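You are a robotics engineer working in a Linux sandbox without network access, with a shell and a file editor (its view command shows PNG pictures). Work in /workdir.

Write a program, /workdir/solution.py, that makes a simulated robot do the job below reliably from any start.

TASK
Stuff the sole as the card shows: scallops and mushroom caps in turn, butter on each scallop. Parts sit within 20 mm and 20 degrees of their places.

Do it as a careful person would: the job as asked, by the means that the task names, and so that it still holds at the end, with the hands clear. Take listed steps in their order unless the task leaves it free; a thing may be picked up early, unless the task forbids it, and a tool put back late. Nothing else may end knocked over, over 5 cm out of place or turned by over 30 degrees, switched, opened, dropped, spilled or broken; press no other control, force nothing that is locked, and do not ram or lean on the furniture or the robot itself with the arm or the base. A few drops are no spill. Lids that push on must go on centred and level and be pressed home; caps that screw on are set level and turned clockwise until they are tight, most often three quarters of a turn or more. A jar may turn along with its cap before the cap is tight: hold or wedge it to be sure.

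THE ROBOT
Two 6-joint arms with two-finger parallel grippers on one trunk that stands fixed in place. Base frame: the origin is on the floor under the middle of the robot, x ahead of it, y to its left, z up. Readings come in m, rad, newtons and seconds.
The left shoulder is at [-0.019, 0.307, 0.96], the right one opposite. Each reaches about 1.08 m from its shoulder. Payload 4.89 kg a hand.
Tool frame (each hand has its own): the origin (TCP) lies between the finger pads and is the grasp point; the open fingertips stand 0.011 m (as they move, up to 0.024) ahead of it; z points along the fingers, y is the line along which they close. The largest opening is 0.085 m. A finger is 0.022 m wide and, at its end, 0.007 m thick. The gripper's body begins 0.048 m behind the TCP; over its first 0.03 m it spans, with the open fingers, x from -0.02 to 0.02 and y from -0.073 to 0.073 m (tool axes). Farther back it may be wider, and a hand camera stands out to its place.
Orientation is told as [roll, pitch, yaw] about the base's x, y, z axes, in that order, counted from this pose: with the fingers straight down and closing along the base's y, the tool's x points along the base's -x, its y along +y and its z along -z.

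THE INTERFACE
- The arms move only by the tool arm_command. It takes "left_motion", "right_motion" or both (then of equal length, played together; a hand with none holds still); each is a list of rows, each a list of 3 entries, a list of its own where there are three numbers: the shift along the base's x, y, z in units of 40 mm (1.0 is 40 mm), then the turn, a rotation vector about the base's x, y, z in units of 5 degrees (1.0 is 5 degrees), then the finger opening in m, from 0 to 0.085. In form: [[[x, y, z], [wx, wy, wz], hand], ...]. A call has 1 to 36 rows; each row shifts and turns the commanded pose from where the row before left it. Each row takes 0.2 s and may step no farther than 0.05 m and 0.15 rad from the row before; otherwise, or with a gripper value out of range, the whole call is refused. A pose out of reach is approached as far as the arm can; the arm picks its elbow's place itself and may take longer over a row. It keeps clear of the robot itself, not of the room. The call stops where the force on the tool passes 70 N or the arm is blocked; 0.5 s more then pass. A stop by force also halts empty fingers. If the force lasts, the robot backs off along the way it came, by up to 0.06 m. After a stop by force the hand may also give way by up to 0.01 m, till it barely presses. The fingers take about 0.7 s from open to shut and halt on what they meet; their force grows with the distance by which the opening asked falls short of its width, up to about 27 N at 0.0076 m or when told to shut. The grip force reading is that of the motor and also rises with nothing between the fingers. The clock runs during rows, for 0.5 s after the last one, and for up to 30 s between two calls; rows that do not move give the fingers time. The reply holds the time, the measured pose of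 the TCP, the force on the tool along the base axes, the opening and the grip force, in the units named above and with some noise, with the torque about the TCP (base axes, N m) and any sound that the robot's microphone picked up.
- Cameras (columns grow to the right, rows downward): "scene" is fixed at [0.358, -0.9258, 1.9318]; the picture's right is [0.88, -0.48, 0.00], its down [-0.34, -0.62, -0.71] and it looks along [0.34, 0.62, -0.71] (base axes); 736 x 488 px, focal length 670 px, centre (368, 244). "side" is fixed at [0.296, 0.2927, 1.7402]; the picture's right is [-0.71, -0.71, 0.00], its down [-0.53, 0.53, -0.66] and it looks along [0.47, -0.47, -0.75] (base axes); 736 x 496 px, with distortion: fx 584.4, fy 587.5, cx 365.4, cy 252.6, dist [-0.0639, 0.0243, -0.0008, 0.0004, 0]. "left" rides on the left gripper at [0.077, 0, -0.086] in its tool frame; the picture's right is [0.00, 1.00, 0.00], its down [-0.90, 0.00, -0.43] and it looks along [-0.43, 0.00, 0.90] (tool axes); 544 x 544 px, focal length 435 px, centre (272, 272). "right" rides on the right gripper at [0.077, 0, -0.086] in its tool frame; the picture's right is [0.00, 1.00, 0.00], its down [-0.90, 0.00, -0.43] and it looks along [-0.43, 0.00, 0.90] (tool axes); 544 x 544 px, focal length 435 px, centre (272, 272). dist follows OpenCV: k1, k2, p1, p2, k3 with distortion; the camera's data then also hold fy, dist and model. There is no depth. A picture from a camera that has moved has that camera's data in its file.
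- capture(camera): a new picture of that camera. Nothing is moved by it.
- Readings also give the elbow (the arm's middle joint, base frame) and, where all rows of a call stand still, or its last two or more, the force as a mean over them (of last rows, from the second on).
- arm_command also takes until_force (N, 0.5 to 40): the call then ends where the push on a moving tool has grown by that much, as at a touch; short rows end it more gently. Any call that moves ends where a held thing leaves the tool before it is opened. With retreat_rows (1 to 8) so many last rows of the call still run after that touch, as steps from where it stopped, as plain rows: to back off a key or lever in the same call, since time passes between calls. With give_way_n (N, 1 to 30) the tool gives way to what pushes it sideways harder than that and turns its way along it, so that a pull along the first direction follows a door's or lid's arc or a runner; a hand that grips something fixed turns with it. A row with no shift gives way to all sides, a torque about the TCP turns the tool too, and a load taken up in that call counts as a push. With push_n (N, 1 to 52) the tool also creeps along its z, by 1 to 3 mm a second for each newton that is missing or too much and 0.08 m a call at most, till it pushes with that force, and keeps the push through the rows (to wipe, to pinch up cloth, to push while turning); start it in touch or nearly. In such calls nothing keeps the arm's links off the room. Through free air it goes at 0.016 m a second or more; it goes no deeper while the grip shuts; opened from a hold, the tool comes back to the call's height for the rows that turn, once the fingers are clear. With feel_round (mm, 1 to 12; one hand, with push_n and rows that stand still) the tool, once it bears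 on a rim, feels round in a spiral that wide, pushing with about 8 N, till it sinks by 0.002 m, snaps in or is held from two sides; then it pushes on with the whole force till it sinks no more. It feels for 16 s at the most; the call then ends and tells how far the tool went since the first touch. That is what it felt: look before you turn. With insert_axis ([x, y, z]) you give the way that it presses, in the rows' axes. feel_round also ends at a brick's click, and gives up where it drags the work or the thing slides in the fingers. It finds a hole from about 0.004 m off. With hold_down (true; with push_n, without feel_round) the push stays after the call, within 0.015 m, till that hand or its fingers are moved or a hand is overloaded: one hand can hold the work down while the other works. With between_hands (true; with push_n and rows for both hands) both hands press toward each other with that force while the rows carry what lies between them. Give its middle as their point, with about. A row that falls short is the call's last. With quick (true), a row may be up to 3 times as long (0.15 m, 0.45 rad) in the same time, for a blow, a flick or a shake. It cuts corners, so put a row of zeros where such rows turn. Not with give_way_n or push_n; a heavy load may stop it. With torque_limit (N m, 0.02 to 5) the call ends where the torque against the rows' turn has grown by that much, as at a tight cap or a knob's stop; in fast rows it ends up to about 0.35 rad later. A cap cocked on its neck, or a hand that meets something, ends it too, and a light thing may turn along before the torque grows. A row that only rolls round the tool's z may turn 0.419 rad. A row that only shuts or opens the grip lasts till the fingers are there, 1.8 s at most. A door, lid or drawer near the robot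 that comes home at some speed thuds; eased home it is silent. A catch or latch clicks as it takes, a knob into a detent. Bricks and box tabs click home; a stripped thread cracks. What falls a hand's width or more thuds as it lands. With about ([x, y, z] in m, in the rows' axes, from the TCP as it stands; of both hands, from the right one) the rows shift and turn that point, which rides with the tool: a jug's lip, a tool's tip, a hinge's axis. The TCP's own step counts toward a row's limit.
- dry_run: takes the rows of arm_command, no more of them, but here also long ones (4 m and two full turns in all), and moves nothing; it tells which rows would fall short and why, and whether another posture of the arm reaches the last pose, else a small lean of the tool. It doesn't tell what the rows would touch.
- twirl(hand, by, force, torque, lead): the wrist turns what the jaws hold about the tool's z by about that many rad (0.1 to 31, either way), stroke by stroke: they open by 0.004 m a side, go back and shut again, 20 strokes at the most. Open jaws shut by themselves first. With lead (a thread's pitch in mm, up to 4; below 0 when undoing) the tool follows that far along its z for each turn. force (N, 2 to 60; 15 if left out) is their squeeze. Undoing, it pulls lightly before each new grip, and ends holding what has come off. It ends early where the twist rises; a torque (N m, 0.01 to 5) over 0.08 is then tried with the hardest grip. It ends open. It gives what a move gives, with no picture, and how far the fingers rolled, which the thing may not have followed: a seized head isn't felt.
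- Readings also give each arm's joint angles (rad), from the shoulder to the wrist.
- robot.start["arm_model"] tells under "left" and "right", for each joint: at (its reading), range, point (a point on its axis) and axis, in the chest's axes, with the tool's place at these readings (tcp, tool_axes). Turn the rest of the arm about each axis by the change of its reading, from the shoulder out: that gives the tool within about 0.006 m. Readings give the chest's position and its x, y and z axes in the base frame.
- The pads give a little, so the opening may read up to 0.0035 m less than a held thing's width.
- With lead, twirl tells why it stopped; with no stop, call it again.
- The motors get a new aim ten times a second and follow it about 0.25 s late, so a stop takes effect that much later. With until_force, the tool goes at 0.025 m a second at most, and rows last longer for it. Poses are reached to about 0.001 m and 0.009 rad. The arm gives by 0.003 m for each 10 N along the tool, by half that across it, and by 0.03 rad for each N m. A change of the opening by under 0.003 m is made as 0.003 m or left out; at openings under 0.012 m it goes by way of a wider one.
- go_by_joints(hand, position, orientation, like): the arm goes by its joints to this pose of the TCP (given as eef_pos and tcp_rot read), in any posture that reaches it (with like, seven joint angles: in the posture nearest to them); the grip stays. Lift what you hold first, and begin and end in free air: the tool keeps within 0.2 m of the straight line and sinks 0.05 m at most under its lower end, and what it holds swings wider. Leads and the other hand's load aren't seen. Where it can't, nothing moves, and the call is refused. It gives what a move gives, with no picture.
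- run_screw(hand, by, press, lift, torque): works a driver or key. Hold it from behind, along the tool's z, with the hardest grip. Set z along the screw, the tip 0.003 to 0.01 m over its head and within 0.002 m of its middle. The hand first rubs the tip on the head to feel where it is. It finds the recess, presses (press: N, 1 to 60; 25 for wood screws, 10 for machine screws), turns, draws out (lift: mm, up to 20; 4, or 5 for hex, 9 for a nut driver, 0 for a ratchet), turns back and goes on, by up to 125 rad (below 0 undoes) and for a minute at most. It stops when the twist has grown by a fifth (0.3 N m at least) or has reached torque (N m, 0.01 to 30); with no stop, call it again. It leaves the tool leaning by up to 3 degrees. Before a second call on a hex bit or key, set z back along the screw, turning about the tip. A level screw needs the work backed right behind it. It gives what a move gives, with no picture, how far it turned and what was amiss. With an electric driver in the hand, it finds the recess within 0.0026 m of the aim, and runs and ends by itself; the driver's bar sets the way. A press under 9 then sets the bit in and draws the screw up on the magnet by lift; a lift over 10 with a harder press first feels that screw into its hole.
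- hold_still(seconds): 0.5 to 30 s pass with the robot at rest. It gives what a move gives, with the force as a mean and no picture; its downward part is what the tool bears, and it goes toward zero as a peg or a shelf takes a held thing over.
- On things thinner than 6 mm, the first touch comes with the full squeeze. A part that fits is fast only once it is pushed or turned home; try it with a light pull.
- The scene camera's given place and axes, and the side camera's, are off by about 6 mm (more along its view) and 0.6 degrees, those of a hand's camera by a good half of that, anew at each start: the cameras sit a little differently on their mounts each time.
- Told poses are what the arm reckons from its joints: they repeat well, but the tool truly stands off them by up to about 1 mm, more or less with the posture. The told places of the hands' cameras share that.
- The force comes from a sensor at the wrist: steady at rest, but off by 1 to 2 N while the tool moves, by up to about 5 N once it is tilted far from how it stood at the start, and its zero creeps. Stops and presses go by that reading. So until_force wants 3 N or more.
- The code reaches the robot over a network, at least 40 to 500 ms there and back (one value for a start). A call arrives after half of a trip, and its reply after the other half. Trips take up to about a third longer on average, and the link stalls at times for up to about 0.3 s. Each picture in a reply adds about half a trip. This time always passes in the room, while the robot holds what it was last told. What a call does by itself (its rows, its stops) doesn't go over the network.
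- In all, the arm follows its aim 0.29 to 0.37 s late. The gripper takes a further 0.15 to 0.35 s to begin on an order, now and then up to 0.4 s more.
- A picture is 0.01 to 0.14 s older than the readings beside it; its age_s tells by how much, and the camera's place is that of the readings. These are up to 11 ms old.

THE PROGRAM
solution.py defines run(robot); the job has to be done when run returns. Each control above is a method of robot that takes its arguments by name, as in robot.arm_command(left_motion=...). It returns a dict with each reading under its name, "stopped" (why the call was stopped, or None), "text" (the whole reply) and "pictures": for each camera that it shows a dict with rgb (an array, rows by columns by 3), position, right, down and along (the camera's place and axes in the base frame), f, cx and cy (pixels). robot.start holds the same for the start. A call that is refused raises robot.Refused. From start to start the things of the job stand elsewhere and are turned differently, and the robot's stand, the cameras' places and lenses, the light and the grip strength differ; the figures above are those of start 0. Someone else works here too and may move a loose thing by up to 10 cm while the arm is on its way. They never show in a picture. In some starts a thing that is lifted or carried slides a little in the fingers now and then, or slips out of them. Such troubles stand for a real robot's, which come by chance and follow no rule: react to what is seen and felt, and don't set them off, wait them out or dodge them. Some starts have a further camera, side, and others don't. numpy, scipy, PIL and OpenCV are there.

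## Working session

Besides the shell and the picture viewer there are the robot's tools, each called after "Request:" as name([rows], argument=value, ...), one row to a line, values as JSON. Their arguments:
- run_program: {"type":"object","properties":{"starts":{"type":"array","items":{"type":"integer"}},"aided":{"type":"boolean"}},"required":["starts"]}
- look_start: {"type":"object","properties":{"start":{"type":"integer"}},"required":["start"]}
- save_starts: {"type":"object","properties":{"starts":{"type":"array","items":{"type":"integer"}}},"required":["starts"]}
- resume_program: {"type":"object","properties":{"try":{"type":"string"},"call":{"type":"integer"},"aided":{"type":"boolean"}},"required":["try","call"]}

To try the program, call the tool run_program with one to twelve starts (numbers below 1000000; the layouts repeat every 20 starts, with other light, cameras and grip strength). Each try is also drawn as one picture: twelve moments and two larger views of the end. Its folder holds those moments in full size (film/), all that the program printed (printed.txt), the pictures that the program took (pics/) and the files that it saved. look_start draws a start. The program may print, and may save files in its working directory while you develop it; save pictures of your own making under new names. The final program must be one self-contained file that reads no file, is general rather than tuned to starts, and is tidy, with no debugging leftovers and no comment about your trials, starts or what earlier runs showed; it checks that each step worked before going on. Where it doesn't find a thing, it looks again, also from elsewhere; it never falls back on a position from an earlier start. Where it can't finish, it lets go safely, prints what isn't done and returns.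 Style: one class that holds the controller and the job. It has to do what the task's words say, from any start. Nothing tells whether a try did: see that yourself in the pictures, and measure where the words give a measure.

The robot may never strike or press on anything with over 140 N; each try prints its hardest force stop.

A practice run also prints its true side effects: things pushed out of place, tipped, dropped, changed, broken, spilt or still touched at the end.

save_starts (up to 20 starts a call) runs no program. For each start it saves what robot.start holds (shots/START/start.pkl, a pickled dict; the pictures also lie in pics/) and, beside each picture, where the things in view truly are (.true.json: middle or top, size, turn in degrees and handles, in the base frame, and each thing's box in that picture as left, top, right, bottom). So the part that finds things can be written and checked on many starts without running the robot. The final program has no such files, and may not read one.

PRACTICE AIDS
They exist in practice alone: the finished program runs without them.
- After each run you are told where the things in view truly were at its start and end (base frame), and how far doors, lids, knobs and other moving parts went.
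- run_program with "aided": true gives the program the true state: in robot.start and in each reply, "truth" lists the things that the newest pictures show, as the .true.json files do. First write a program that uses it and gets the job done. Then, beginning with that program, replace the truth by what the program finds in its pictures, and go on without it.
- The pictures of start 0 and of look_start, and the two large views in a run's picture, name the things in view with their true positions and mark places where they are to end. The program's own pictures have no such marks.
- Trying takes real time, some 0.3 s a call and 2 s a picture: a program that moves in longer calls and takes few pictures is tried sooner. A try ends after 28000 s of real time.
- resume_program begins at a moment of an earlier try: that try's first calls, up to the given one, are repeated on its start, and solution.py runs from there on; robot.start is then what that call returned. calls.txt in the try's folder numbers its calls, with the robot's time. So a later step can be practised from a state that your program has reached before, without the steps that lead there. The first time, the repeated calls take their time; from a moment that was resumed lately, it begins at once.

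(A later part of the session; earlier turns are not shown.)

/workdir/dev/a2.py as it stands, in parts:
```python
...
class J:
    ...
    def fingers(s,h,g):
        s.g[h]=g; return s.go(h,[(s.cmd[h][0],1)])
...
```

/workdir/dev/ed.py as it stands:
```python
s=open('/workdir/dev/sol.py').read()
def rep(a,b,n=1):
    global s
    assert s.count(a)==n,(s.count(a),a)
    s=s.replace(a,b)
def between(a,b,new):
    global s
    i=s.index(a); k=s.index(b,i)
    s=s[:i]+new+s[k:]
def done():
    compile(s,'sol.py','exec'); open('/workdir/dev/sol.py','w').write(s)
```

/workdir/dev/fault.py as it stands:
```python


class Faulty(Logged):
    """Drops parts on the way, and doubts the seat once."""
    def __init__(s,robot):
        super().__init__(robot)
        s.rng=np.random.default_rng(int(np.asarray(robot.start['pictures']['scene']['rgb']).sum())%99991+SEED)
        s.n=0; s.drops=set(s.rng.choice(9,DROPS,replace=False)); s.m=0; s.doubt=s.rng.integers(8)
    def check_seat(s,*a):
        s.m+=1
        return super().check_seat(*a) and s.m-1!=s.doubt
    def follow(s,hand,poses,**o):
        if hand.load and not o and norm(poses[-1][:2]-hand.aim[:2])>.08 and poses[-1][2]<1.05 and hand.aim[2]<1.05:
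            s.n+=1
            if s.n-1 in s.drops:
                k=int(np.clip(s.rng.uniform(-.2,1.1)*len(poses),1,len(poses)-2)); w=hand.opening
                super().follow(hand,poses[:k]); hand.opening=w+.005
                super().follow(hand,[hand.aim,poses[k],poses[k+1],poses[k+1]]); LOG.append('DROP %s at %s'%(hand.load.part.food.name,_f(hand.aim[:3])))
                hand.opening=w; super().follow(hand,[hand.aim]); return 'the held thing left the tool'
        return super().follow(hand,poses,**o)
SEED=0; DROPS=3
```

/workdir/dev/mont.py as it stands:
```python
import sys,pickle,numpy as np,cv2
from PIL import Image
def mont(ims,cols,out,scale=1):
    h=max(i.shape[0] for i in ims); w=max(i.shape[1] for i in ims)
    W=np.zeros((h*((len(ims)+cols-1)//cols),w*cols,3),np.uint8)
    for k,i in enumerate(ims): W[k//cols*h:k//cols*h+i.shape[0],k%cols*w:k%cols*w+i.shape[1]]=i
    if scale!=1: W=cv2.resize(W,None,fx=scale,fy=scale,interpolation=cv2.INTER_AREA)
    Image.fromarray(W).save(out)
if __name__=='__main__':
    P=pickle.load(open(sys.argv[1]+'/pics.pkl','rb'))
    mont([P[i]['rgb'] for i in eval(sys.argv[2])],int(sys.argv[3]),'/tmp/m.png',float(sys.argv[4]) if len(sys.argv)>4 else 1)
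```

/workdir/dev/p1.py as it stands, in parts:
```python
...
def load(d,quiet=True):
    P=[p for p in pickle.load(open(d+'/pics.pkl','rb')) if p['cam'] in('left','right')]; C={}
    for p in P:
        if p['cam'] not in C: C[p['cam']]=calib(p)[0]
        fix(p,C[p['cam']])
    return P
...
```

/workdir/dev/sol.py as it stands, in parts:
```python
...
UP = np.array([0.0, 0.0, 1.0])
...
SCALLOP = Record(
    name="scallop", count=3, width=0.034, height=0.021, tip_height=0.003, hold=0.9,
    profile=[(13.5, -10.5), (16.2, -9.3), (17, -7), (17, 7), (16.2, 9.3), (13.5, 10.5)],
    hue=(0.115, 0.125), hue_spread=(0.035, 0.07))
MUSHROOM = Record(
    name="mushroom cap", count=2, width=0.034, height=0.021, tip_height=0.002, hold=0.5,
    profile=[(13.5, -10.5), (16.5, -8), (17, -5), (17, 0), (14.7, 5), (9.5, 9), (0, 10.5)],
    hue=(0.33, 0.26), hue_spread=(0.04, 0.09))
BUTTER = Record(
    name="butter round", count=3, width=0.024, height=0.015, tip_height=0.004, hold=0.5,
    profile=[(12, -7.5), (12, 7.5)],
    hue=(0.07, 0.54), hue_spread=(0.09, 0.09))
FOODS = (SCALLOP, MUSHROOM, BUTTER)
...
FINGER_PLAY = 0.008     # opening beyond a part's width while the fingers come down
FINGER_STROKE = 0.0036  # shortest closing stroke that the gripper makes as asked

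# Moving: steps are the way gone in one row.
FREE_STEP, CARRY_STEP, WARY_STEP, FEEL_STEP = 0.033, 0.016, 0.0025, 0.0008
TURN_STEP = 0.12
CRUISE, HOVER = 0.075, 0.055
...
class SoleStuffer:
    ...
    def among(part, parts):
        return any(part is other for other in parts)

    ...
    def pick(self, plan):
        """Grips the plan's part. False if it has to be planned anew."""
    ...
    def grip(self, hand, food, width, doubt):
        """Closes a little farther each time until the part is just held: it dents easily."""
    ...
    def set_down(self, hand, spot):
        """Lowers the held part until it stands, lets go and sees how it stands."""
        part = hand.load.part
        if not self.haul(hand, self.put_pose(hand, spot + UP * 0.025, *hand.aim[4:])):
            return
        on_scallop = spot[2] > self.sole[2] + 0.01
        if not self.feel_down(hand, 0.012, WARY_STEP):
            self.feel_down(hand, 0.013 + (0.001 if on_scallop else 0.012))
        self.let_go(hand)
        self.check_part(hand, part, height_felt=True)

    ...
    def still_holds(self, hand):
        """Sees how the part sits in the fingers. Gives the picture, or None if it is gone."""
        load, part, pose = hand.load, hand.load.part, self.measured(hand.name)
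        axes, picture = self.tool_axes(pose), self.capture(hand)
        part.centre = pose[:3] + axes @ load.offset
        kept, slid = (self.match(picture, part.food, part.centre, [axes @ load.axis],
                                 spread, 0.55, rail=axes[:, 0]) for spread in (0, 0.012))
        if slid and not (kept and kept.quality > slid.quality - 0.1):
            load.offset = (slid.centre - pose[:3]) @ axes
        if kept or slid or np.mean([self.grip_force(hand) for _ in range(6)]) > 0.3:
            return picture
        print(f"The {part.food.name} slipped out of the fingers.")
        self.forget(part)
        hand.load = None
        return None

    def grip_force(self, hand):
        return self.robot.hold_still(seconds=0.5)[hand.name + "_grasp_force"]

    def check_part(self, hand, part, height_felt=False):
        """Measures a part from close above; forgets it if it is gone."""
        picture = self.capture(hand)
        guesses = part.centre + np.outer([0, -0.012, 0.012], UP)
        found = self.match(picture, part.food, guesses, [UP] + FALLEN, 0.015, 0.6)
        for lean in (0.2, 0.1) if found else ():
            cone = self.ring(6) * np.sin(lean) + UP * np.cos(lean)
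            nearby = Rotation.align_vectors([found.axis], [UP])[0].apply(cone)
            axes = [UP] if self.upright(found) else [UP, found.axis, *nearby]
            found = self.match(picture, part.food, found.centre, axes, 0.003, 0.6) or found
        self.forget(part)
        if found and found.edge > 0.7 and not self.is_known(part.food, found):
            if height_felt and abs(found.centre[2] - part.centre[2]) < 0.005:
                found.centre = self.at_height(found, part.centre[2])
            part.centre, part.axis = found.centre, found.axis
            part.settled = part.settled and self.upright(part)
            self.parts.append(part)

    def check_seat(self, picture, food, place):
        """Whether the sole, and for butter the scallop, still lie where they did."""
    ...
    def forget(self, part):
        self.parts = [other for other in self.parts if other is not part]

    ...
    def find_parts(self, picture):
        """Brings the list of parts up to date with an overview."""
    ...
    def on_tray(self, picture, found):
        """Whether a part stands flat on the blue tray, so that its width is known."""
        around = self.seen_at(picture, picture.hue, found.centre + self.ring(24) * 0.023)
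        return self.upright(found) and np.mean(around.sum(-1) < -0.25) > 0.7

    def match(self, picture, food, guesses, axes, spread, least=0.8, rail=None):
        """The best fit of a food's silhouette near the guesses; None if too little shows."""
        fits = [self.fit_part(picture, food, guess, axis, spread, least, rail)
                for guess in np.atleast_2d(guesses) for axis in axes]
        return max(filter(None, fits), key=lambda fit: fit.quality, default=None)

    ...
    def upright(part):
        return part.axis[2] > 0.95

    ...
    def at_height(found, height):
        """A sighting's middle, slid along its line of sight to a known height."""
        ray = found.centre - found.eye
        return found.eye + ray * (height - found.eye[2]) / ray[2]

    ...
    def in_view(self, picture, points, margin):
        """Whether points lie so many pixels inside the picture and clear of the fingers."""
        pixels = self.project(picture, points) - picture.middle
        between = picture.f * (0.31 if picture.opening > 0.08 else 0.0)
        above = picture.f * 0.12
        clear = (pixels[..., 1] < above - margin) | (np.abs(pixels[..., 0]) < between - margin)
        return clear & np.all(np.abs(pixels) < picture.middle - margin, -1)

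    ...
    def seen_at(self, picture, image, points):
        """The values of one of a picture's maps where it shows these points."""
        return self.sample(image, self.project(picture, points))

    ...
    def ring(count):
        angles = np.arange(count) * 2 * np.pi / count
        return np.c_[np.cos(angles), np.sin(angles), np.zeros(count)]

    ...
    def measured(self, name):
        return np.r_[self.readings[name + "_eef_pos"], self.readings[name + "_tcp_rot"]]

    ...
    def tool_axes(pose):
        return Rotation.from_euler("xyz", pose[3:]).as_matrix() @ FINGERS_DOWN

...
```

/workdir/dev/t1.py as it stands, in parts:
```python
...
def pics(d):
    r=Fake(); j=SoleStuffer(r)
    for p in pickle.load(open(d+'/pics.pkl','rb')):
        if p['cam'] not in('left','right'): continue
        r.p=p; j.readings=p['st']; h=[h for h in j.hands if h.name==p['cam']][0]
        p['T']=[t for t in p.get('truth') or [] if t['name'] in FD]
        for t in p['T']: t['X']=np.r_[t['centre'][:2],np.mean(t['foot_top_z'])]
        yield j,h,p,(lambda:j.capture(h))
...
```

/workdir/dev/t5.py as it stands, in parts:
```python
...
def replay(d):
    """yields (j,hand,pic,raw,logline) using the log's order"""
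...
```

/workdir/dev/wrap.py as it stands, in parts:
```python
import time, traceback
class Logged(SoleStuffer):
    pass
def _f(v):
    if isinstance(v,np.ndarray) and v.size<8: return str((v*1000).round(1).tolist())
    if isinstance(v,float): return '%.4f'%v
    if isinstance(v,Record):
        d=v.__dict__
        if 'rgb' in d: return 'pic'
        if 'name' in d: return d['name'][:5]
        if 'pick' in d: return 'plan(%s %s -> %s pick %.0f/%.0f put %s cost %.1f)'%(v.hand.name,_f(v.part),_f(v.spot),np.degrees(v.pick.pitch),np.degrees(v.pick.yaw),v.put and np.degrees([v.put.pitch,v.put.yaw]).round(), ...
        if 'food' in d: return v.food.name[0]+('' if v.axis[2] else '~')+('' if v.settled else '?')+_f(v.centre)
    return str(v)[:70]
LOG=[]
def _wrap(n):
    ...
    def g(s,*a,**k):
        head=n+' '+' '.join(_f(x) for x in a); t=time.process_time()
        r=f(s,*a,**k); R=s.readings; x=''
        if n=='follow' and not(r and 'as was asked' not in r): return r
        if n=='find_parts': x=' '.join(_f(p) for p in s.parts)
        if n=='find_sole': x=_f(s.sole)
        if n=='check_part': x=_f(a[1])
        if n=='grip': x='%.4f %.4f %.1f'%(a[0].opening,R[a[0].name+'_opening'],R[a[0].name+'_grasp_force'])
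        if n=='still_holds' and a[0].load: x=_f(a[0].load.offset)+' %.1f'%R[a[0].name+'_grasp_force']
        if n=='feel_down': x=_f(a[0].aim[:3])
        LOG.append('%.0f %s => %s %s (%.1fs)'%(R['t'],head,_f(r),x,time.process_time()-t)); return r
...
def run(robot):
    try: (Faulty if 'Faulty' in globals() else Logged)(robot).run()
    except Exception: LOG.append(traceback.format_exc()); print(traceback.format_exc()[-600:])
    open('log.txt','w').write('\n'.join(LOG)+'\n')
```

```bash
cd /workdir/dev && sed -i 's/^TURN_STEP = 0.12$/TURN_STEP = 0.12\nMOST_ROWS = 36/' sol.py && cat > lint.py <<'EOF'
import ast,builtins,sys
t=ast.parse(open('/workdir/dev/sol.py').read())
st={n.id for n in ast.walk(t) if isinstance(n,ast.Name) and isinstance(n.ctx,ast.Store)}|{n.arg for n in ast.walk(t) if isinstance(n,ast.arg)}
fn={n.name for n in ast.walk(t) if isinstance(n,(ast.FunctionDef,ast.ClassDef))}
im={(a.asname or a.name) for n in ast.walk(t) if isinstance(n,(ast.Import,ast.ImportFrom)) for a in n.names}
ld={n.id for n in ast.walk(t) if isinstance(n,ast.Name) and isinstance(n.ctx,ast.Load)}
at={n.attr for n in ast.walk(t) if isinstance(n,ast.Attribute) and getattr(n.value,'id','')=='self'}
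print('undefined',ld-st-fn-im-set(dir(builtins)),at-fn-{'robot','readings','hands','sole','rests','parts'},'unused',(st|fn|im)-ld-at-{'_','__init__','run'})
EOF
python3 lint.py; python3 - <<'EOF'
w=open('wrap.py').read()
w=w.replace('''class Logged(SoleStuffer):
    pass
''','''TRUTH=[]
class Spy:
    def __init__(s,r): s.r=r
    def __getattr__(s,n): return getattr(s.r,n)
    def capture(s,**k):
        r=s.r.capture(**k); TRUTH[:]=[t for t in r.get('truth') or [] if t['name'] in [f.name for f in FOODS]]; return r
class Logged(SoleStuffer):
    def __init__(s,robot): super().__init__(Spy(robot))
def _t(t): return '%s%s/%d'%(t['name'][0],[round(v*1000) for v in t['centre']],t['tilt'])
''')
w=w.replace("        if n=='check_part': x=_f(a[1])\n","        if n=='check_part': x=(_f(a[1])+'/%.0f'%np.degrees(np.arccos(a[1].axis[2])) if s.among(a[1],s.parts) else 'GONE')+''.join(' T'+_t(t) for t in sorted(TRUTH,key=lambda t:norm(t['centre']-a[1].centre))[:1])\n")
w=w.replace("x=' '.join(_f(p) for p in s.parts)","x='%d new %s missed %s'%(len(s.parts),' '.join(_f(p) for p in s.parts if not s.among(p,old)),' '.join(_t(t) for t in TRUTH if s.in_view(a[0],np.array(t['centre']),20) and all(norm(t['centre']-p.centre)>.025 or p.food.name!=t['name'] for p in s.parts)))")
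w=w.replace("t=time.process_time()\n","t=time.process_time(); old=list(s.parts)\n")
w=w.replace("    open('log.txt'","    LOG.append('END '+' '.join(map(_t,TRUTH)))\n    open('log.txt'")
w=w.replace("('' if v.axis[2] else '~')","('' if v.axis[2]>.95 else '~')").replace(".round(1).tolist())",".round(1).tolist()).replace('.0,',',').replace('.0]',']')")
open('wrap.py','w').write(w)
EOF
cat sol.py wrap.py fault.py > ../solution.py
```

```text
undefined {'trouble'} set() unused set()
```

Request:
run_program(starts=[222], aided=true)

```text
start 222: the program ran to its end; ended at 566 s after 295 calls; force stops 0; side effects: none; picture: runs/014_start222/film.png
truly, at the start (base frame, m): scallop middle [0.609, -0.37, 0.884], turned -89.0 degrees; mushroom cap middle [0.61, -0.432, 0.884], turned -89.0 degrees; scallop middle [0.657, -0.369, 0.884], turned -89.0 degrees; mushroom cap middle [0.658, -0.431, 0.884], turned -89.0 degrees; scallop middle [0.705, -0.369, 0.884], turned -89.0 degrees; butter round middle [0.706, -0.431, 0.881], turned -89.0 degrees; butter round middle [0.753, -0.368, 0.881], turned -89.0 degrees; butter round middle [0.754, -0.43, 0.881], turned -89.0 degrees; stuffing tray middle [0.682, -0.4, 0.874], turned -89.0 degrees; boned sole middle [0.738, 0.028, 0.91]; oven dish middle [0.77, -0.6, 0.895], turned 0.0 degrees; wooden chopping board middle [0.764, 0.159, 0.886], turned -87.0 degrees
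truly, at the end (base frame, m): scallop middle [0.66, 0.104, 0.922], turned -174.0 degrees; mushroom cap middle [0.691, 0.085, 0.923], turned -133.0 degrees; scallop middle [0.716, 0.054, 0.924], turned -130.0 degrees; mushroom cap middle [0.749, 0.033, 0.924], turned -129.0 degrees; scallop middle [0.779, 0.006, 0.924], turned -129.0 degrees; butter round middle [0.658, 0.107, 0.94], turned -129.0 degrees; butter round middle [0.781, 0.005, 0.942], turned -131.0 degrees; butter round middle [0.718, 0.055, 0.942], turned -152.0 degrees; stuffing tray middle [0.682, -0.4, 0.874], turned -89.0 degrees; oven dish middle [0.77, -0.6, 0.895], turned 0.0 degrees; steel fish tray middle [0.795, 0.6, 0.881], turned 0.0 degrees
truly, parts that move: cloth drawer slides from 0 (shut) to 380 (open) mm: 0 at the start, 0 to 0 on the way, 0 at the end; wrapping drawer slides from 0 (shut) to 380 (open) mm: 0 at the start, 0 to 0 on the way, 0 at the end
The place on the sole looks different; looking at the whole again.
The butter round slipped out of the fingers.
A butter round is not where it was; looking for it.
The butter round slipped out of the fingers.
A butter round is not where it was; looking for it.
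The sole is stuffed as the card shows.
```

```bash
cd /workdir && cat > dev/ev.sh <<'EOF'
for d in "$@"; do echo "== $d"; grep -E "DROP|END|GONE|~|follow|find_parts.*(new [smb]|missed [smb])|check_seat.*False|pick.*False|grip.*(False|0.0045)|Error" $d/log.txt | sed -E 's/ \([0-9.]+s\)//; s/ => None//; s/ pic//; s/([0-9]{2})\.[0-9]([],])/\1\2/g; s/, /,/g' | tail -n +2 | cut -c1-190; done
EOF
bash dev/ev.sh runs/014_*
```

```text
== runs/014_start222
DROP scallop at [659,105,992]
DROP butter round at [755,-320,964]
337 find_parts 8 new b[752,-352,888] missed 
DROP butter round at [733,-147,990]
425 find_parts 8 new b?[736,-177,876] missed 
484 grip right butte 0.0240 0.0045 => True 0.0233 0.0235 1.0
END s[660,104,922]/5 m[691,85,923]/3 s[716,54,924]/2 m[749,33,924]/1 s[779,6,924]/1 b[658,107,940]/5 b[781,5,942]/1 b[718,55,942]/2
```

```bash
cd /workdir && grep -A9 "DROP scallop" runs/014_start222/log.txt | cut -c1-150; grep -A1 "DROP butter" runs/014_start222/log.txt | cut -c1-150; cd dev; cat > t2.py <<'EOF'
from t5 import *
import t5
F=[f for f in sorted(glob.glob('../runs/014_start222/pics/*.png')) if '/000_' not in f]
ims=[]
for f in F:
    c=json.load(open(f[:-3]+'json'))
    if norm(np.array(c['position'][:2])-[.6,.155])<.02 and len(ims)<5: ims.append(np.array(Image.open(f).convert('RGB')))
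mont(ims,5,'/tmp/m.png',.5)
EOF
python3 t2.py
```

```text
DROP scallop at [659.8, 105.7, 992.3]
244 still_holds right => pic [-13.7, -0, 15.5] 0.0 (0.0s)
246 still_holds right => pic [-13.7, -0, 15.5] 0.1 (0.0s)
246 check_seat pic scall 5 => True  (0.0s)
249 feel_down right 0.0120 0.0025 => True [648.3, 115.4, 957.4] (0.0s)
253 check_part right s[659.3, 107.1, 941.9] => None s[657.2, 92.7, 921.7]/0 Ts[657, 93, 923]/11 (0.7s)
256 check_part right s[657.2, 92.7, 921.7] => None s[656.2, 93, 922.5]/0 Ts[657, 93, 923]/11 (0.7s)
262 feel_down right 0.0280 0.0025 => False [656.2, 93, 960.9] (0.0s)
269 feel_down right 0.0330 => True [656.2, 93, 938.1] (0.0s)
274 grip right scall 0.0340 0.0000 => True 0.0333 0.0351 4.5 (0.0s)
DROP butter round at [755.8, -320.8, 964.2]
328 still_holds right => None  (0.0s)
--
DROP butter round at [733.9, -147.3, 990.4]
416 still_holds right => None  (0.0s)
```

View /tmp/m.png

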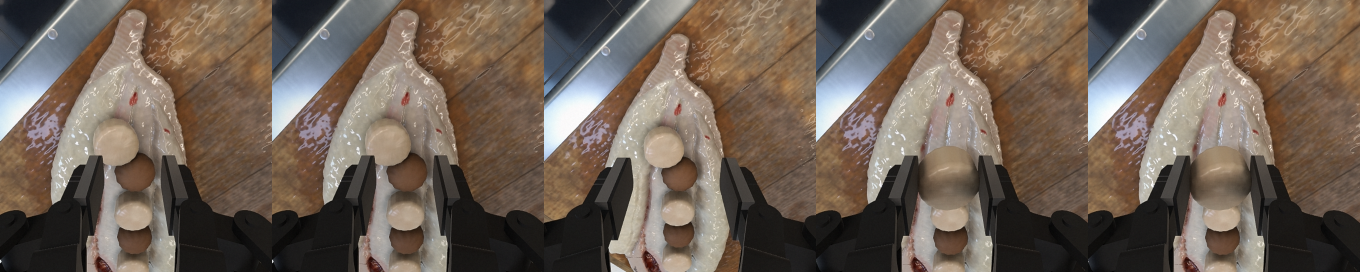

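```bash
cd /workdir/dev; cat > t2.py <<'EOF'
from t1 import *
E=[];H={}
for d in sorted(glob.glob('../runs/00[789]_*')):
    e=[]
    for p in pickle.load(open(d+'/pics.pkl','rb')):
        if p['cam'] not in('left','right'): continue
        f=p['st'][p['cam']+'_grasp_force']
        if p['tag'][:5] in('hover','place'): e.append(f)
        if p['tag'][:5]=='carry' and '149' not in d: H.setdefault('smsmsbbb'[int(p['tag'][-1])],[]).append(f)
    E+=e; print('%.2f'%np.mean(e),end=' ')
print(); print(np.percentile(E,[10,25,50,75,90,99]),np.mean(E),np.std(E))
for k,v in H.items(): print(k,np.percentile(v,[0,10,25,50,75,90]))
# ghost scores with empty fingers
G=[]
for d in ['../runs/008_start149']:
    for j,h,p,cap in pics(d):
        pic=cap()
        if p['tag'] in('carry6','carry7'):
            pose=j.measured(h.name); ax=j.tool_axes(pose)
            G.append([(lambda r:r.edge if r else 0)(j.match(pic,f,pose[:3]+ax@[0,0,.017],[UP],.012,.3,rail=ax[:,0])) for f in FOODS])
print(np.array(G).T)
EOF
python3 t2.py
```

```text
0.06 0.05 0.05 0.08 0.06 0.05 0.04 0.06 0.07 0.07 0.05 0.08 0.05 0.06 
[0.  0.  0.1 0.1 0.1 0.2] 0.05860805860805861 0.05748932254011268
s [0.  1.  1.4 2.2 3.7 4.8]
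m [0.2  0.46 0.65 0.8  1.1  1.4 ]
b [0.   0.33 0.57 0.95 1.3  1.7 ]
[[0.61 0.61 0.55 0.53 0.49 0.41 0.53 0.43]
 [0.   0.   0.   0.   0.   0.   0.   0.  ]
 [0.   0.   0.   0.   0.   0.   0.   0.  ]]
```

```bash
cd /workdir/dev && python3 - <<'EOF'
from ed import *
between("        if slid and not (kept","    def grip_force(",'''        if not (self.feels_load(hand) or (kept and kept.edge > 0.8)):
            print(f"The {part.food.name} slipped out of the fingers.")
            self.forget(part)
            hand.load = None
            return None
        if slid and slid.edge > 0.7 and not (kept and kept.quality > slid.quality - 0.1):
            load.offset = (slid.centre - pose[:3]) @ axes
        return picture

    def feels_load(self, hand):
        """Whether the grip presses on something; a light grip's reading comes and goes."""
        return (self.readings[hand.name + "_grasp_force"] > EMPTY_GRIP
                or any(self.grip_force(hand) > EMPTY_GRIP for _ in range(8)))

''')
rep("FINGER_STROKE = 0.0036  # shortest closing stroke that the gripper makes as asked\n","FINGER_STROKE = 0.0036  # shortest closing stroke that the gripper makes as asked\nEMPTY_GRIP = 0.35       # empty fingers read less than this, N\n")
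rep('''            if height_felt and abs(found.centre[2] - part.centre[2]) < 0.005:
                found.centre = self.at_height(found, part.centre[2])
            part.centre, part.axis = found.centre, found.axis
            part.settled = part.settled and self.upright(part)
''','''            stayed = height_felt and norm(found.centre - part.centre) < 0.006
            part.settled = self.upright(found) and (stayed or self.on_tray(picture, found))
            part.centre = self.at_height(found, part.centre[2]) if stayed else found.centre
            part.axis = found.axis
''')
rep('''            stayed = height_felt and norm(found.centre - part.centre) < 0.006
            part.settled = self.upright(found) and (stayed or self.on_tray(picture, found))
''','''            stayed = just_put and norm(found.centre - part.centre) < 0.006
            part.settled = self.upright(found) and (stayed if just_put else part.settled)
''')
rep("height_felt","just_put",2)
rep('''        """Measures a part from close above; forgets it if it is gone."""
''','''        """Measures a part from close above; forgets it if it is gone.

        A part that stayed where it was just put keeps its height, which was felt.
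        """
''')
done()
EOF
python3 lint.py; cat sol.py wrap.py fault.py > ../solution.py
```

```text
undefined {'trouble'} set() unused set()
```

Request:
run_program(starts=[230,236,243,252], aided=true)

```text
start 230: the program ran to its end; ended at 632 s after 327 calls; force stops 0; side effects: none; picture: runs/015_start230/film.png
truly, at the start (base frame, m): scallop middle [0.619, -0.311, 0.884], turned -92.0 degrees; mushroom cap middle [0.617, -0.373, 0.884], turned -92.0 degrees; scallop middle [0.667, -0.312, 0.884], turned -92.0 degrees; mushroom cap middle [0.665, -0.374, 0.884], turned -92.0 degrees; scallop middle [0.715, -0.314, 0.884], turned -92.0 degrees; butter round middle [0.713, -0.376, 0.881], turned -92.0 degrees; butter round middle [0.763, -0.315, 0.881], turned -92.0 degrees; butter round middle [0.761, -0.377, 0.881], turned -92.0 degrees; stuffing tray middle [0.69, -0.344, 0.874], turned -92.0 degrees; oven dish middle [0.77, -0.55, 0.895], turned 0.0 degrees
truly, at the end (base frame, m): scallop middle [0.721, 0.096, 0.924], turned -138.0 degrees; mushroom cap middle [0.75, 0.077, 0.924], turned -132.0 degrees; scallop middle [0.663, 0.156, 0.922], turned -134.0 degrees; mushroom cap middle [0.689, 0.13, 0.923], turned -84.0 degrees; scallop middle [0.779, 0.054, 0.924], turned -132.0 degrees; butter round middle [0.724, 0.096, 0.942], turned 87.0 degrees; butter round middle [0.779, 0.051, 0.942], turned -133.0 degrees; butter round middle [0.663, 0.155, 0.94], turned -132.0 degrees; stuffing tray middle [0.69, -0.344, 0.874], turned -92.0 degrees; oven dish middle [0.77, -0.55, 0.895], turned 0.0 degrees; wooden chopping board middle [0.764, 0.21, 0.886], turned -87.0 degrees
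truly, parts that move: cloth drawer slides from 0 (shut) to 380 (open) mm: 0 at the start, 0 to 0 on the way, 0 at the end; wrapping drawer slides from 0 (shut) to 380 (open) mm: 0 at the start, 0 to 0 on the way, 0 at the end
The place on the sole looks different; looking at the whole again.
The mushroom cap slipped out of the fingers.
A mushroom cap is not where it was; looking for it.
The scallop slipped out of the fingers.
A scallop is not where it was; looking for it.
A butter round is not where it was; looking for it.
The butter round slipped out of the fingers.
A butter round is not where it was; looking for it.
The sole is stuffed as the card shows.

start 236: the program ran to its end; ended at 550 s after 262 calls; force stops 0; side effects: none; picture: runs/015_start236/film.png
truly, at the start (base frame, m): scallop middle [0.608, -0.369, 0.884], turned -90.0 degrees; mushroom cap middle [0.608, -0.431, 0.884], turned -90.0 degrees; scallop middle [0.656, -0.369, 0.884], turned -90.0 degrees; mushroom cap middle [0.656, -0.431, 0.884], turned -90.0 degrees; scallop middle [0.704, -0.369, 0.884], turned -90.0 degrees; butter round middle [0.704, -0.431, 0.881], turned -90.0 degrees; butter round middle [0.752, -0.369, 0.881], turned -90.0 degrees; butter round middle [0.752, -0.431, 0.881], turned -90.0 degrees; boned sole middle [0.738, 0.028, 0.91]; wooden chopping board middle [0.764, 0.159, 0.886], turned -87.0 degrees; stuffing tray middle [0.68, -0.4, 0.874], turned -90.0 degrees; white kitchen towel middle [0.767, -0.18, 0.874], its own corners [[0.62, -0.242, 0.876], [0.62, -0.117, 0.873], [0.63, -0.115, 0.88], [0.627, -0.236, 0.877]], 18% lying open
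truly, at the end (base frame, m): scallop middle [0.72, 0.054, 0.924], turned -130.0 degrees; mushroom cap middle [0.689, 0.08, 0.923], turned -130.0 degrees; scallop middle [0.778, 0.004, 0.924], turned -131.0 degrees; mushroom cap middle [0.749, 0.03, 0.924], turned -130.0 degrees; scallop middle [0.763, -0.073, 0.919], turned -125.0 degrees; butter round middle [0.719, 0.055, 0.942], turned -130.0 degrees; butter round middle [0.779, 0.003, 0.942], turned -130.0 degrees; butter round middle [0.752, -0.432, 0.881], turned -90.0 degrees; stuffing tray middle [0.68, -0.401, 0.874], turned -90.0 degrees; oven dish middle [0.77, -0.6, 0.895], turned 0.0 degrees; steel fish tray middle [0.795, 0.6, 0.881], turned 0.0 degrees
truly, parts that move: wrapping drawer slides from 0 (shut) to 380 (open) mm: 0 at the start, 0 to 0 on the way, 0 at the end
The scallop slipped out of the fingers.
A scallop is not where it was; looking for it.
The scallop slipped out of the fingers.
A scallop is not where it was; looking for it.
The scallop slipped out of the fingers.
A scallop is not where it was; looking for it.
The place on the sole looks different; looking at the whole again.
Not done: scallop at place 5 from the head.
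Not done: butter round at place 5 from the head.

start 243: the program ran to its end; ended at 1680 s after 997 calls; force stops 0; side effects: none; picture: runs/015_start243/film.png
truly, at the start (base frame, m): scallop middle [0.608, -0.219, 0.884], turned -90.0 degrees; mushroom cap middle [0.608, -0.281, 0.884], turned -90.0 degrees; scallop middle [0.656, -0.219, 0.884], turned -90.0 degrees; mushroom cap middle [0.656, -0.281, 0.884], turned -90.0 degrees; scallop middle [0.704, -0.219, 0.884], turned -90.0 degrees; butter round middle [0.704, -0.281, 0.881], turned -90.0 degrees; butter round middle [0.752, -0.219, 0.881], turned -90.0 degrees; butter round middle [0.752, -0.281, 0.881], turned -90.0 degrees; stuffing tray middle [0.68, -0.25, 0.874], turned -90.0 degrees; boned sole middle [0.738, 0.179, 0.91]; oven dish middle [0.77, -0.45, 0.895], turned 0.0 degrees
truly, at the end (base frame, m): scallop middle [0.782, 0.157, 0.924], turned -133.0 degrees; mushroom cap middle [0.608, -0.281, 0.884], turned -90.0 degrees; scallop middle [0.607, -0.234, 0.884], turned -90.0 degrees; mushroom cap middle [0.752, 0.18, 0.924], turned -98.0 degrees; scallop middle [0.721, 0.206, 0.924], turned -98.0 degrees; butter round middle [0.781, 0.159, 0.942], turned -92.0 degrees; butter round middle [0.723, 0.206, 0.942], turned -112.0 degrees; butter round middle [0.752, -0.281, 0.881], turned -90.0 degrees; stuffing tray middle [0.68, -0.25, 0.874], turned -90.0 degrees; oven dish middle [0.77, -0.45, 0.895], turned 0.0 degrees; wooden chopping board middle [0.764, 0.31, 0.886], turned -87.0 degrees; boned sole middle [0.739, 0.179, 0.91]
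truly, parts that move: cloth drawer slides from 0 (shut) to 380 (open) mm: 0 at the start, 0 to 0 on the way, 0 at the end; wrapping drawer slides from 0 (shut) to 380 (open) mm: 0 at the start, 0 to 0 on the way, 0 at the end
A scallop is not where it was; looking for it.
A scallop is not where it was; looking for it.
A scallop is not where it was; looking for it.
No grip on the scallop; looking again.
A scallop is not where it was; looking for it.
A scallop is not where it was; looking for it.
No grip on the mushroom cap; looking again.
The place on the sole looks different; looking at the whole again.
No grip on the mushroom cap; looking again.
No grip on the mushroom cap; looking again.
No grip on the mushroom cap; looking again.
No grip on the mushroom cap; looking again.
No grip on the mushroom cap; looking again.
No grip on the mushroom cap; looking again.
No grip on the mushroom cap; looking again.
No grip on the mushroom cap; looking again.
No grip on the mushroom cap; looking again.
No grip on the mushroom cap; looking again.
No grip on the scallop; looking again.
The scallop slipped out of the fingers.
A scallop is not where it was; looking for it.
A scallop is not where it was; looking for it.
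The scallop slipped out of the fingers.
A scallop is not where it was; looking for it.
The scallop slipped out of the fingers.
A scallop is not where it was; looking for it.
The scallop slipped out of the fingers.
A scallop is not where it was; looking for it.
The scallop slipped out of the fingers.
A scallop is not where it was; looking for it.
No grip on the scallop; looking again.
No grip on the scallop; looking again.
The butter round slipped out of the fingers.
A butter round is not where it was; looking for it.
The place on the sole looks different; looking at the whole again.
The butter round slipped out of the fingers.
A butter round is not where it was; looking for it.
Not done: mushroom cap at place 4 from the head.
Not done: scallop at place 5 from the head.
Not done: butter round at place 5 from the head.

start 252: the program ran to its end; ended at 996 s after 486 calls; force stops 0; side effects: none; picture: runs/015_start252/film.png
truly, at the start (base frame, m): scallop middle [0.658, -0.369, 0.884], turned -90.0 degrees; mushroom cap middle [0.658, -0.431, 0.884], turned -90.0 degrees; scallop middle [0.706, -0.369, 0.884], turned -90.0 degrees; mushroom cap middle [0.706, -0.431, 0.884], turned -90.0 degrees; scallop middle [0.754, -0.369, 0.884], turned -90.0 degrees; butter round middle [0.754, -0.431, 0.881], turned -90.0 degrees; butter round middle [0.802, -0.369, 0.881], turned -90.0 degrees; butter round middle [0.802, -0.431, 0.881], turned -90.0 degrees; stuffing tray middle [0.73, -0.4, 0.874], turned -90.0 degrees; boned sole middle [0.788, 0.029, 0.91]; oven dish middle [0.82, -0.6, 0.895], turned 0.0 degrees; wooden chopping board middle [0.814, 0.16, 0.886], turned -87.0 degrees
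truly, at the end (base frame, m): scallop middle [0.712, 0.107, 0.922], turned -176.0 degrees; mushroom cap middle [0.739, 0.084, 0.923], turned -131.0 degrees; scallop middle [0.767, 0.055, 0.924], turned -130.0 degrees; mushroom cap middle [0.803, 0.031, 0.924], turned -85.0 degrees; scallop middle [0.832, 0.005, 0.924], turned -131.0 degrees; butter round middle [0.772, 0.054, 0.942], turned -133.0 degrees; butter round middle [0.834, 0.005, 0.942], turned -90.0 degrees; butter round middle [0.713, 0.106, 0.94], turned -130.0 degrees; stuffing tray middle [0.73, -0.4, 0.874], turned -90.0 degrees
truly, parts that move: cloth drawer slides from 0 (shut) to 380 (open) mm: 0 at the start, 0 to 0 on the way, 0 at the end; wrapping drawer slides from 0 (shut) to 380 (open) mm: 0 at the start, 0 to 0 on the way, 0 at the end
The mushroom cap slipped out of the fingers.
A mushroom cap is not where it was; looking for it.
The scallop slipped out of the fingers.
A scallop is not where it was; looking for it.
The scallop slipped out of the fingers.
A scallop is not where it was; looking for it.
The place on the sole looks different; looking at the whole again.
The sole is stuffed as the card shows.
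```

```bash
cd /workdir && bash dev/ev.sh runs/015_* | head -90
```

```text
== runs/015_start230
DROP mushroom cap at [673,-327,957]
115 find_parts 8 new m[668,-359,883] missed 
DROP scallop at [629,-264,959]
207 find_parts 8 new s[621,-297,891] missed 
420 check_part right b[712,-375,888] GONE Tb[761,-377,881]/0
420k plan(right b[712,-375,888] -> [725,99,932] pick 0/0 put [  0. -40.] cost 14.5) => False 
423 find_parts 8 new b[722,-318,888] missed 
DROP butter round at [725,99,1014]
474 find_parts 8 new b?[725,59,921] missed 
539 grip left butte 0.0240 0.0045 => True 0.0233 0.0237 1.0
END s[721,96,924]/2 m[750,77,924]/1 s[663,156,922]/1 m[689,130,923]/3 s[779,54,924]/2 b[724,96,942]/178 b[779,51,942]/2 b[663,155,940]/1
== runs/015_start236
DROP scallop at [712,-322,959]
66 find_parts 8 new s[706,-351,891] missed 
DROP scallop at [768,-42,989]
116 find_parts 8 new s?[762,-73,919] missed 
120 check_part right s?[762,-73,919] s~?[763,-73,919]/37 Ts[763,-73,919]/32
120k plan(right s?[762,-73,919] -> [778,3.7,911] pick 0/0 put [  0. -40.] cost 2.6) => False 
DROP scallop at [670,-324,959]
166 find_parts 8 new s[660,-352,891] missed 
390 check_part right s~?[763,-73,919] s?[763,-71,913]/0 Ts[763,-73,919]/32
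390k plan(right s~?[763,-73,919] -> [644,-41,901] pick 0/80 put [  0. -40.] cost 18.3) => False 
395 check_part right s?[763,-71,913] s~?[762,-73,919]/42 Ts[763,-73,919]/32
395k plan(right s?[763,-71,913] -> [660,103,911] pick 0/0 put [  0. -40.] cost 6.3) => False 
400 check_part right s~?[762,-73,919] s?[763,-71,913]/0 Ts[763,-73,919]/32
400k plan(right s~?[762,-73,919] -> [644,-41,901] pick 0/80 put [ 48. -70.] cost 19.6) => False 
404 check_part right s?[763,-71,913] s~?[762,-73,919]/42 Ts[763,-73,919]/32
404k plan(right s?[763,-71,913] -> [660,103,911] pick 0/0 put [  0. -40.] cost 6.3) => False 
409 check_part right s~?[762,-73,919] s?[763,-71,913]/0 Ts[763,-73,919]/32
409k plan(right s~?[762,-73,919] -> [644,-41,901] pick 0/80 put [ 48. -70.] cost 19.6) => False 
414 check_part right s?[763,-71,913] s~?[762,-73,919]/42 Ts[763,-73,919]/32
414k plan(right s?[763,-71,913] -> [660,103,911] pick 0/0 put [  0. -40.] cost 6.3) => False 
418 check_part right s~?[762,-73,919] s?[763,-71,913]/0 Ts[763,-73,919]/32
418k plan(right s~?[762,-73,919] -> [644,-41,901] pick 0/80 put [ 48. -70.] cost 19.6) => False 
423 check_part right s?[763,-71,913] s~?[763,-73,918]/37 Ts[763,-73,919]/32
423k plan(right s?[763,-71,913] -> [660,103,911] pick 0/0 put [  0. -40.] cost 6.3) => False 
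428 check_part right s~?[763,-73,918] s?[763,-71,913]/0 Ts[763,-73,919]/32
428k plan(right s~?[763,-73,918] -> [644,-41,901] pick 0/80 put [  0. -40.] cost 18.3) => False 
432 check_part right s?[763,-71,913] s~?[762,-73,919]/42 Ts[763,-73,919]/32
432k plan(right s?[763,-71,913] -> [660,103,911] pick 0/0 put [  0. -40.] cost 6.3) => False 
END s[720,54,924]/1 m[689,80,923]/3 s[778,4,924]/2 m[749,30,924]/1 s[763,-73,919]/32 b[719,55,942]/1 b[779,3,942]/2 b[752,-432,881]/0
== runs/015_start243
13 find_parts 8 new s?[844,91,902] missed 
19 check_part left s?[844,91,902] GONE Tb[752,-219,881]/0
19k plan(left s?[844,91,902] -> [777,155,909] pick 0/0 put [  0. -40.] cost 3.1) => False 
22 find_parts 8 new s?[840,94,911] missed 
25 check_part left s?[840,94,911] GONE Tb[752,-219,881]/0
25k plan(left s?[840,94,911] -> [777,155,909] pick 0/0 put [  0. -40.] cost 2.9) => False 
28 find_parts 8 new s?[836,93,916] missed 
31 check_part left s?[836,93,916] GONE Tb[752,-219,881]/0
31k plan(left s?[836,93,916] -> [777,155,909] pick 0/0 put [  0. -40.] cost 2.8) => False 
34 find_parts 8 new s?[841,93,908] missed 
36k plan(left s?[841,93,908] -> [777,155,909] pick 0/0 put [  0. -40.] cost 2.9) => False 
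126 grip left scall 0.0340 0.0045 => False 0.0311 0.0312 0.1
132 find_parts 8 new s?[840,93,909] missed 
132k plan(left s?[826,91,929] -> [777,155,909] pick 0/0 put [  0. -40.] cost 2.7) => False 
134 check_part left s?[840,93,909] GONE Tb[752,-219,881]/0
134k plan(left s?[840,93,909] -> [777,155,909] pick 0/0 put [  0. -40.] cost 2.9) => False 
138 find_parts 8 new s?[841,93,909] missed 
141 check_part left s?[841,93,909] GONE Tb[752,-219,881]/0
141k plan(left s?[841,93,909] -> [777,155,909] pick 0/0 put [  0. -40.] cost 2.9) => False 
144 find_parts 8 new s?[840,93,909] missed 
146 check_part left s?[840,93,909] s~?[827,90,929]/23 Tb[752,-219,881]/0
146k plan(left s?[840,93,909] -> [777,155,909] pick 0/0 put [  0. -40.] cost 2.9) => False 
204 grip left scall 0.0340 0.0045 => True 0.0333 0.0341 1.0
249 find_parts 8 new  missed s[607,-235,884]/0
249k plan(left m?[609,-280,880] -> [748,180,909] pick -4/0 put [ -4. -40.] cost 15.3) => False 
306 grip right mushr 0.0340 0.0045 => True 0.0333 0.0336 0.7
396 grip right scall 0.0340 0.0045 => True 0.0331 0.0336 3.1
451 find_parts 8 new  missed s[607,-235,884]/0
451k plan(left m?[608,-280,884] -> [689,231,909] pick -4/-60 put [ -4. -40.] cost 21.5) => False 
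471 find_parts 8 new  missed s[607,-235,884]/0
471k plan(right m?[607,-279,884] -> [689,231,909] pick -12/60 put [-12. -10.] cost 24.9) => False 
498 find_parts 8 new  missed s[607,-235,884]/0
498k plan(left m?[608,-280,885] -> [689,231,909] pick -4/-30 put [ -4. -40.] cost 34.5) => False 
515 find_parts 8 new  missed s[607,-235,884]/0
515k plan(right m?[607,-280,884] -> [689,231,909] pick -12/30 put [-12. -10.] cost 38.0) => False 
546 find_parts 8 new  missed s[607,-235,884]/0
546k plan(left m?[608,-281,885] -> [689,231,909] pick -4/-90 put [ -4. -40.] cost 41.6) => False 
572 find_parts 8 new  missed s[607,-234,884]/0
572k plan(left m?[608,-279,884] -> [689,231,909] pick -4/0 put [ -4. -40.] cost 55.0) => False 
603 find_parts 8 new  missed s[607,-234,884]/0
603k plan(left m?[607,-280,885] -> [689,231,909] pick -4/-60 put [ -4. -40.] cost 59.1) => False 
623 find_parts 8 new  missed s[607,-234,884]/0
623k plan(right m?[608,-279,884] -> [689,231,909] pick -12/60 put [-12. -10.] cost 62.6) => False 
649 find_parts 8 new  missed s[607,-234,884]/0
649k plan(left m?[608,-280,885] -> [689,231,909] pick -4/-30 put [ -4. -40.] cost 72.2) => False 
666 find_parts 8 new  missed s[607,-234,884]/0
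666k plan(right m?[607,-280,884] -> [689,231,909] pick -12/30 put [-12. -10.] cost 75.7) => False 
```

```bash
cd /workdir && head -7 runs/015_start243/log.txt | grep find_ | cut -c1-330; grep -E "^(23|24|43|44|46)[0-9] (feel|check_p)" runs/015_start243/log.txt | cut -c1-130; echo; grep -E "^(2[2-5])[0-9] (feel|check_p|still|pick|grip)" runs/015_start230/log.txt | cut -c1-150; cd dev; python3 - <<'EOF'
from t5 import *
F=[f for f in sorted(glob.glob('../runs/015_start243/pics/*.png')) if '/000_' not in f]
mont([np.array(Image.open(F[i]).convert('RGB')) for i in (0,1,9)],3,'/tmp/m.png',.8)
EOF
```

```text
5 find_sole pic => False None (0.4s)
5 find_parts pic => None 7 new s?[610.8, -221.2, 891.5] s?[704.9, -220.9, 891.6] m?[609.3, -280.9, 880.2] m?[657.4, -281.1, 882.2] b?[752.1, -220.5, 888.5] b?[705.2, -281.6, 888.7] b?[752.9, -281.4, 888.7] missed s[656, -219, 884]/0 (1.5s)
13 find_sole pic => True [721.3, 208.9, 910, -707.9] (0.4s)
13 find_parts pic => None 8 new s?[844.9, 91.9, 902.8] missed  (0.6s)
230 check_part left m?[609.3, -280.9, 880.2] => None m?[608.4, -280.5, 884.3]/0 Tm[608, -281, 884]/0 (0.7s)
235 feel_down left 0.0280 0.0025 => False [606.9, -280.5, 922.5] (0.0s)
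239 feel_down left 0.0330 => True [606.9, -280.5, 914.1] (0.0s)
434 feel_down left 0.0280 0.0025 => False [607.1, -278.5, 922.8] (0.0s)
441 feel_down left 0.0330 => True [607.1, -278.5, 901.1] (0.0s)
466 feel_down right 0.0330 => True [605.8, -284.6, 902.5] (0.0s)

222 feel_down right 0.0330 => True [622.6, -297.2, 900.9] (0.0s)
227 grip right scall 0.0340 0.0000 => True 0.0333 0.0336 1.0 (0.0s)
227 pick plan(right s[621.7, -297.3, 891.7] -> [718.4, 104.2, 911.6] pick 0/0 put [  0. -40.] cost 12.6) => True  (0.8s)
230 still_holds right => pic [1.5, 0, 15.3] 1.7 (0.0s)
237 still_holds right => pic [1.5, 0, 15.3] 1.2 (0.0s)
240 feel_down right 0.0120 0.0025 => False [719.5, 103.2, 950.5] (0.0s)
244 feel_down right 0.0250 => True [719.5, 103.2, 943.3] (0.0s)
248 check_part right s[721, 101.9, 928] => None s?[725.3, 99.3, 921.9]/0 Ts[724, 99, 924]/2 (0.7s)
254 check_part right m[668, -359, 883.4] => None m[668.9, -358.8, 884.6]/0 Tm[668, -359, 884]/0 (0.6s)
259 feel_down right 0.0280 0.0025 => False [668.9, -358.8, 923] (0.0s)
```

View /tmp/m.png

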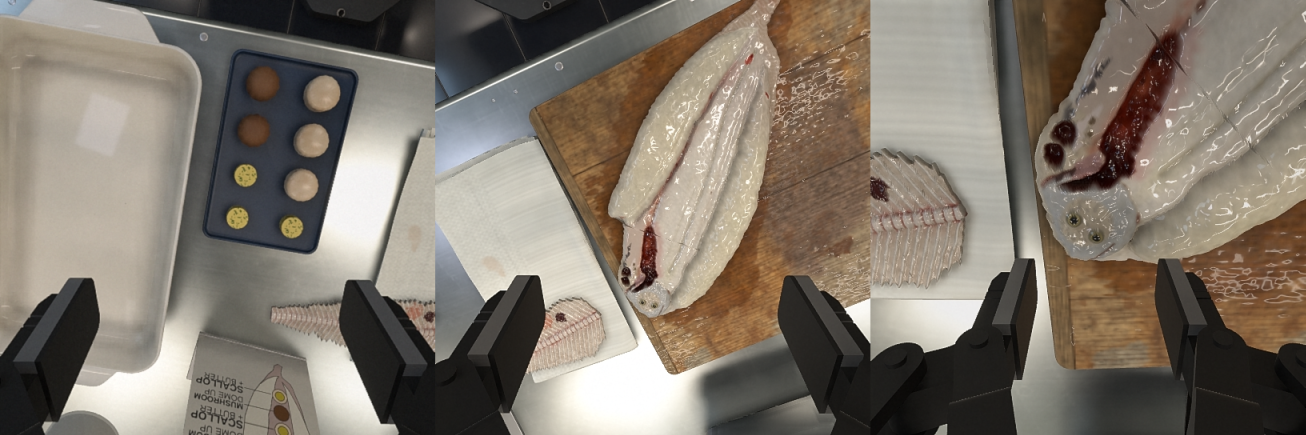

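```bash
cd /workdir/dev; cat > t2.py <<'EOF'
from t5 import *
def fing(pic):
    a=np.concatenate([pic.rgb[400:520,20:70].reshape(-1,3),pic.rgb[400:520,474:524].reshape(-1,3)])
    a=a[a.mean(1)<np.percentile(a.mean(1),70)]
    l=np.log(a.mean(0)+4); return l[:2]-l[1:],a.mean()
R=[]
def row(j,pic,P):
    c,l=fing(pic); v=[c]
    for f in FOODS:
        Q=[X for n,X in P if n==f.name and j.in_view(pic,X,10)]
        v.append(np.mean([j.seen_at(pic,pic.hue,X+j.ring(8)*f.width*.25).mean(0) for X in Q],0))
    v.append(np.median(np.concatenate([j.seen_at(pic,pic.hue,X+j.ring(8)*.023) for X in Q]),0))
    R.append(np.r_[np.concatenate(v),l])
for d in sorted(glob.glob('../runs/00[789]_*')):
    for j,h,p,cap in pics(d):
        row(j,cap(),[(t['name'],t['X']) for t in p['T']]); break
for d in sorted(glob.glob('../runs/01[245]_*')):
    l=[l for l in open(d+'/log.txt') if 'find_parts' in l][0]
    P=[({'s':SCALLOP,'m':MUSHROOM,'b':BUTTER}[a].name,np.array(eval(b))/1000) for a,b in re.findall(r' ([smb])\??(\[.*?\])',l)]
    for j,h,pic,raw,l in replay(d): row(j,pic,P); break
R=np.array(R); print('finger',R[:,:2].mean(0),R[:,:2].std(0),R[:,-1].min(),R[:,-1].max())
np.set_printoptions(precision=3)
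for k,n in enumerate('S M B tray'.split()):
    Y=R[:,2+2*k:4+2*k]; sl=[np.polyfit(R[:,i],Y[:,i],1)[0] for i in (0,1)]; Z=Y-R[:,:2]
    print(n,Y.mean(0),Y.std(0),'slope',np.round(sl,2),'after',Z.mean(0),Z.std(0),'sum range',Z.sum(1).min().round(2),Z.sum(1).max().round(2),'diff sd',np.diff(Z).std().round(3))
EOF
python3 t2.py
```

```text
finger [-0.02 -0.03] [0.03 0.04] 22.416079 39.623943
S [0.099 0.099] [0.026 0.031] slope [0.72 0.75] after [0.116 0.131] [0.014 0.018] sum range 0.16 0.3 diff sd 0.01
M [0.321 0.25 ] [0.029 0.034] slope [0.78 0.82] after [0.338 0.282] [0.014 0.019] sum range 0.55 0.68 diff sd 0.012
B [0.074 0.506] [0.026 0.042] slope [0.72 0.75] after [0.091 0.538] [0.014 0.034] sum range 0.51 0.71 diff sd 0.028
tray [-0.158 -0.248] [0.047 0.053] slope [0.46 0.88] after [-0.141 -0.216] [0.048 0.043] sum range -0.48 -0.2 diff sd 0.016
```

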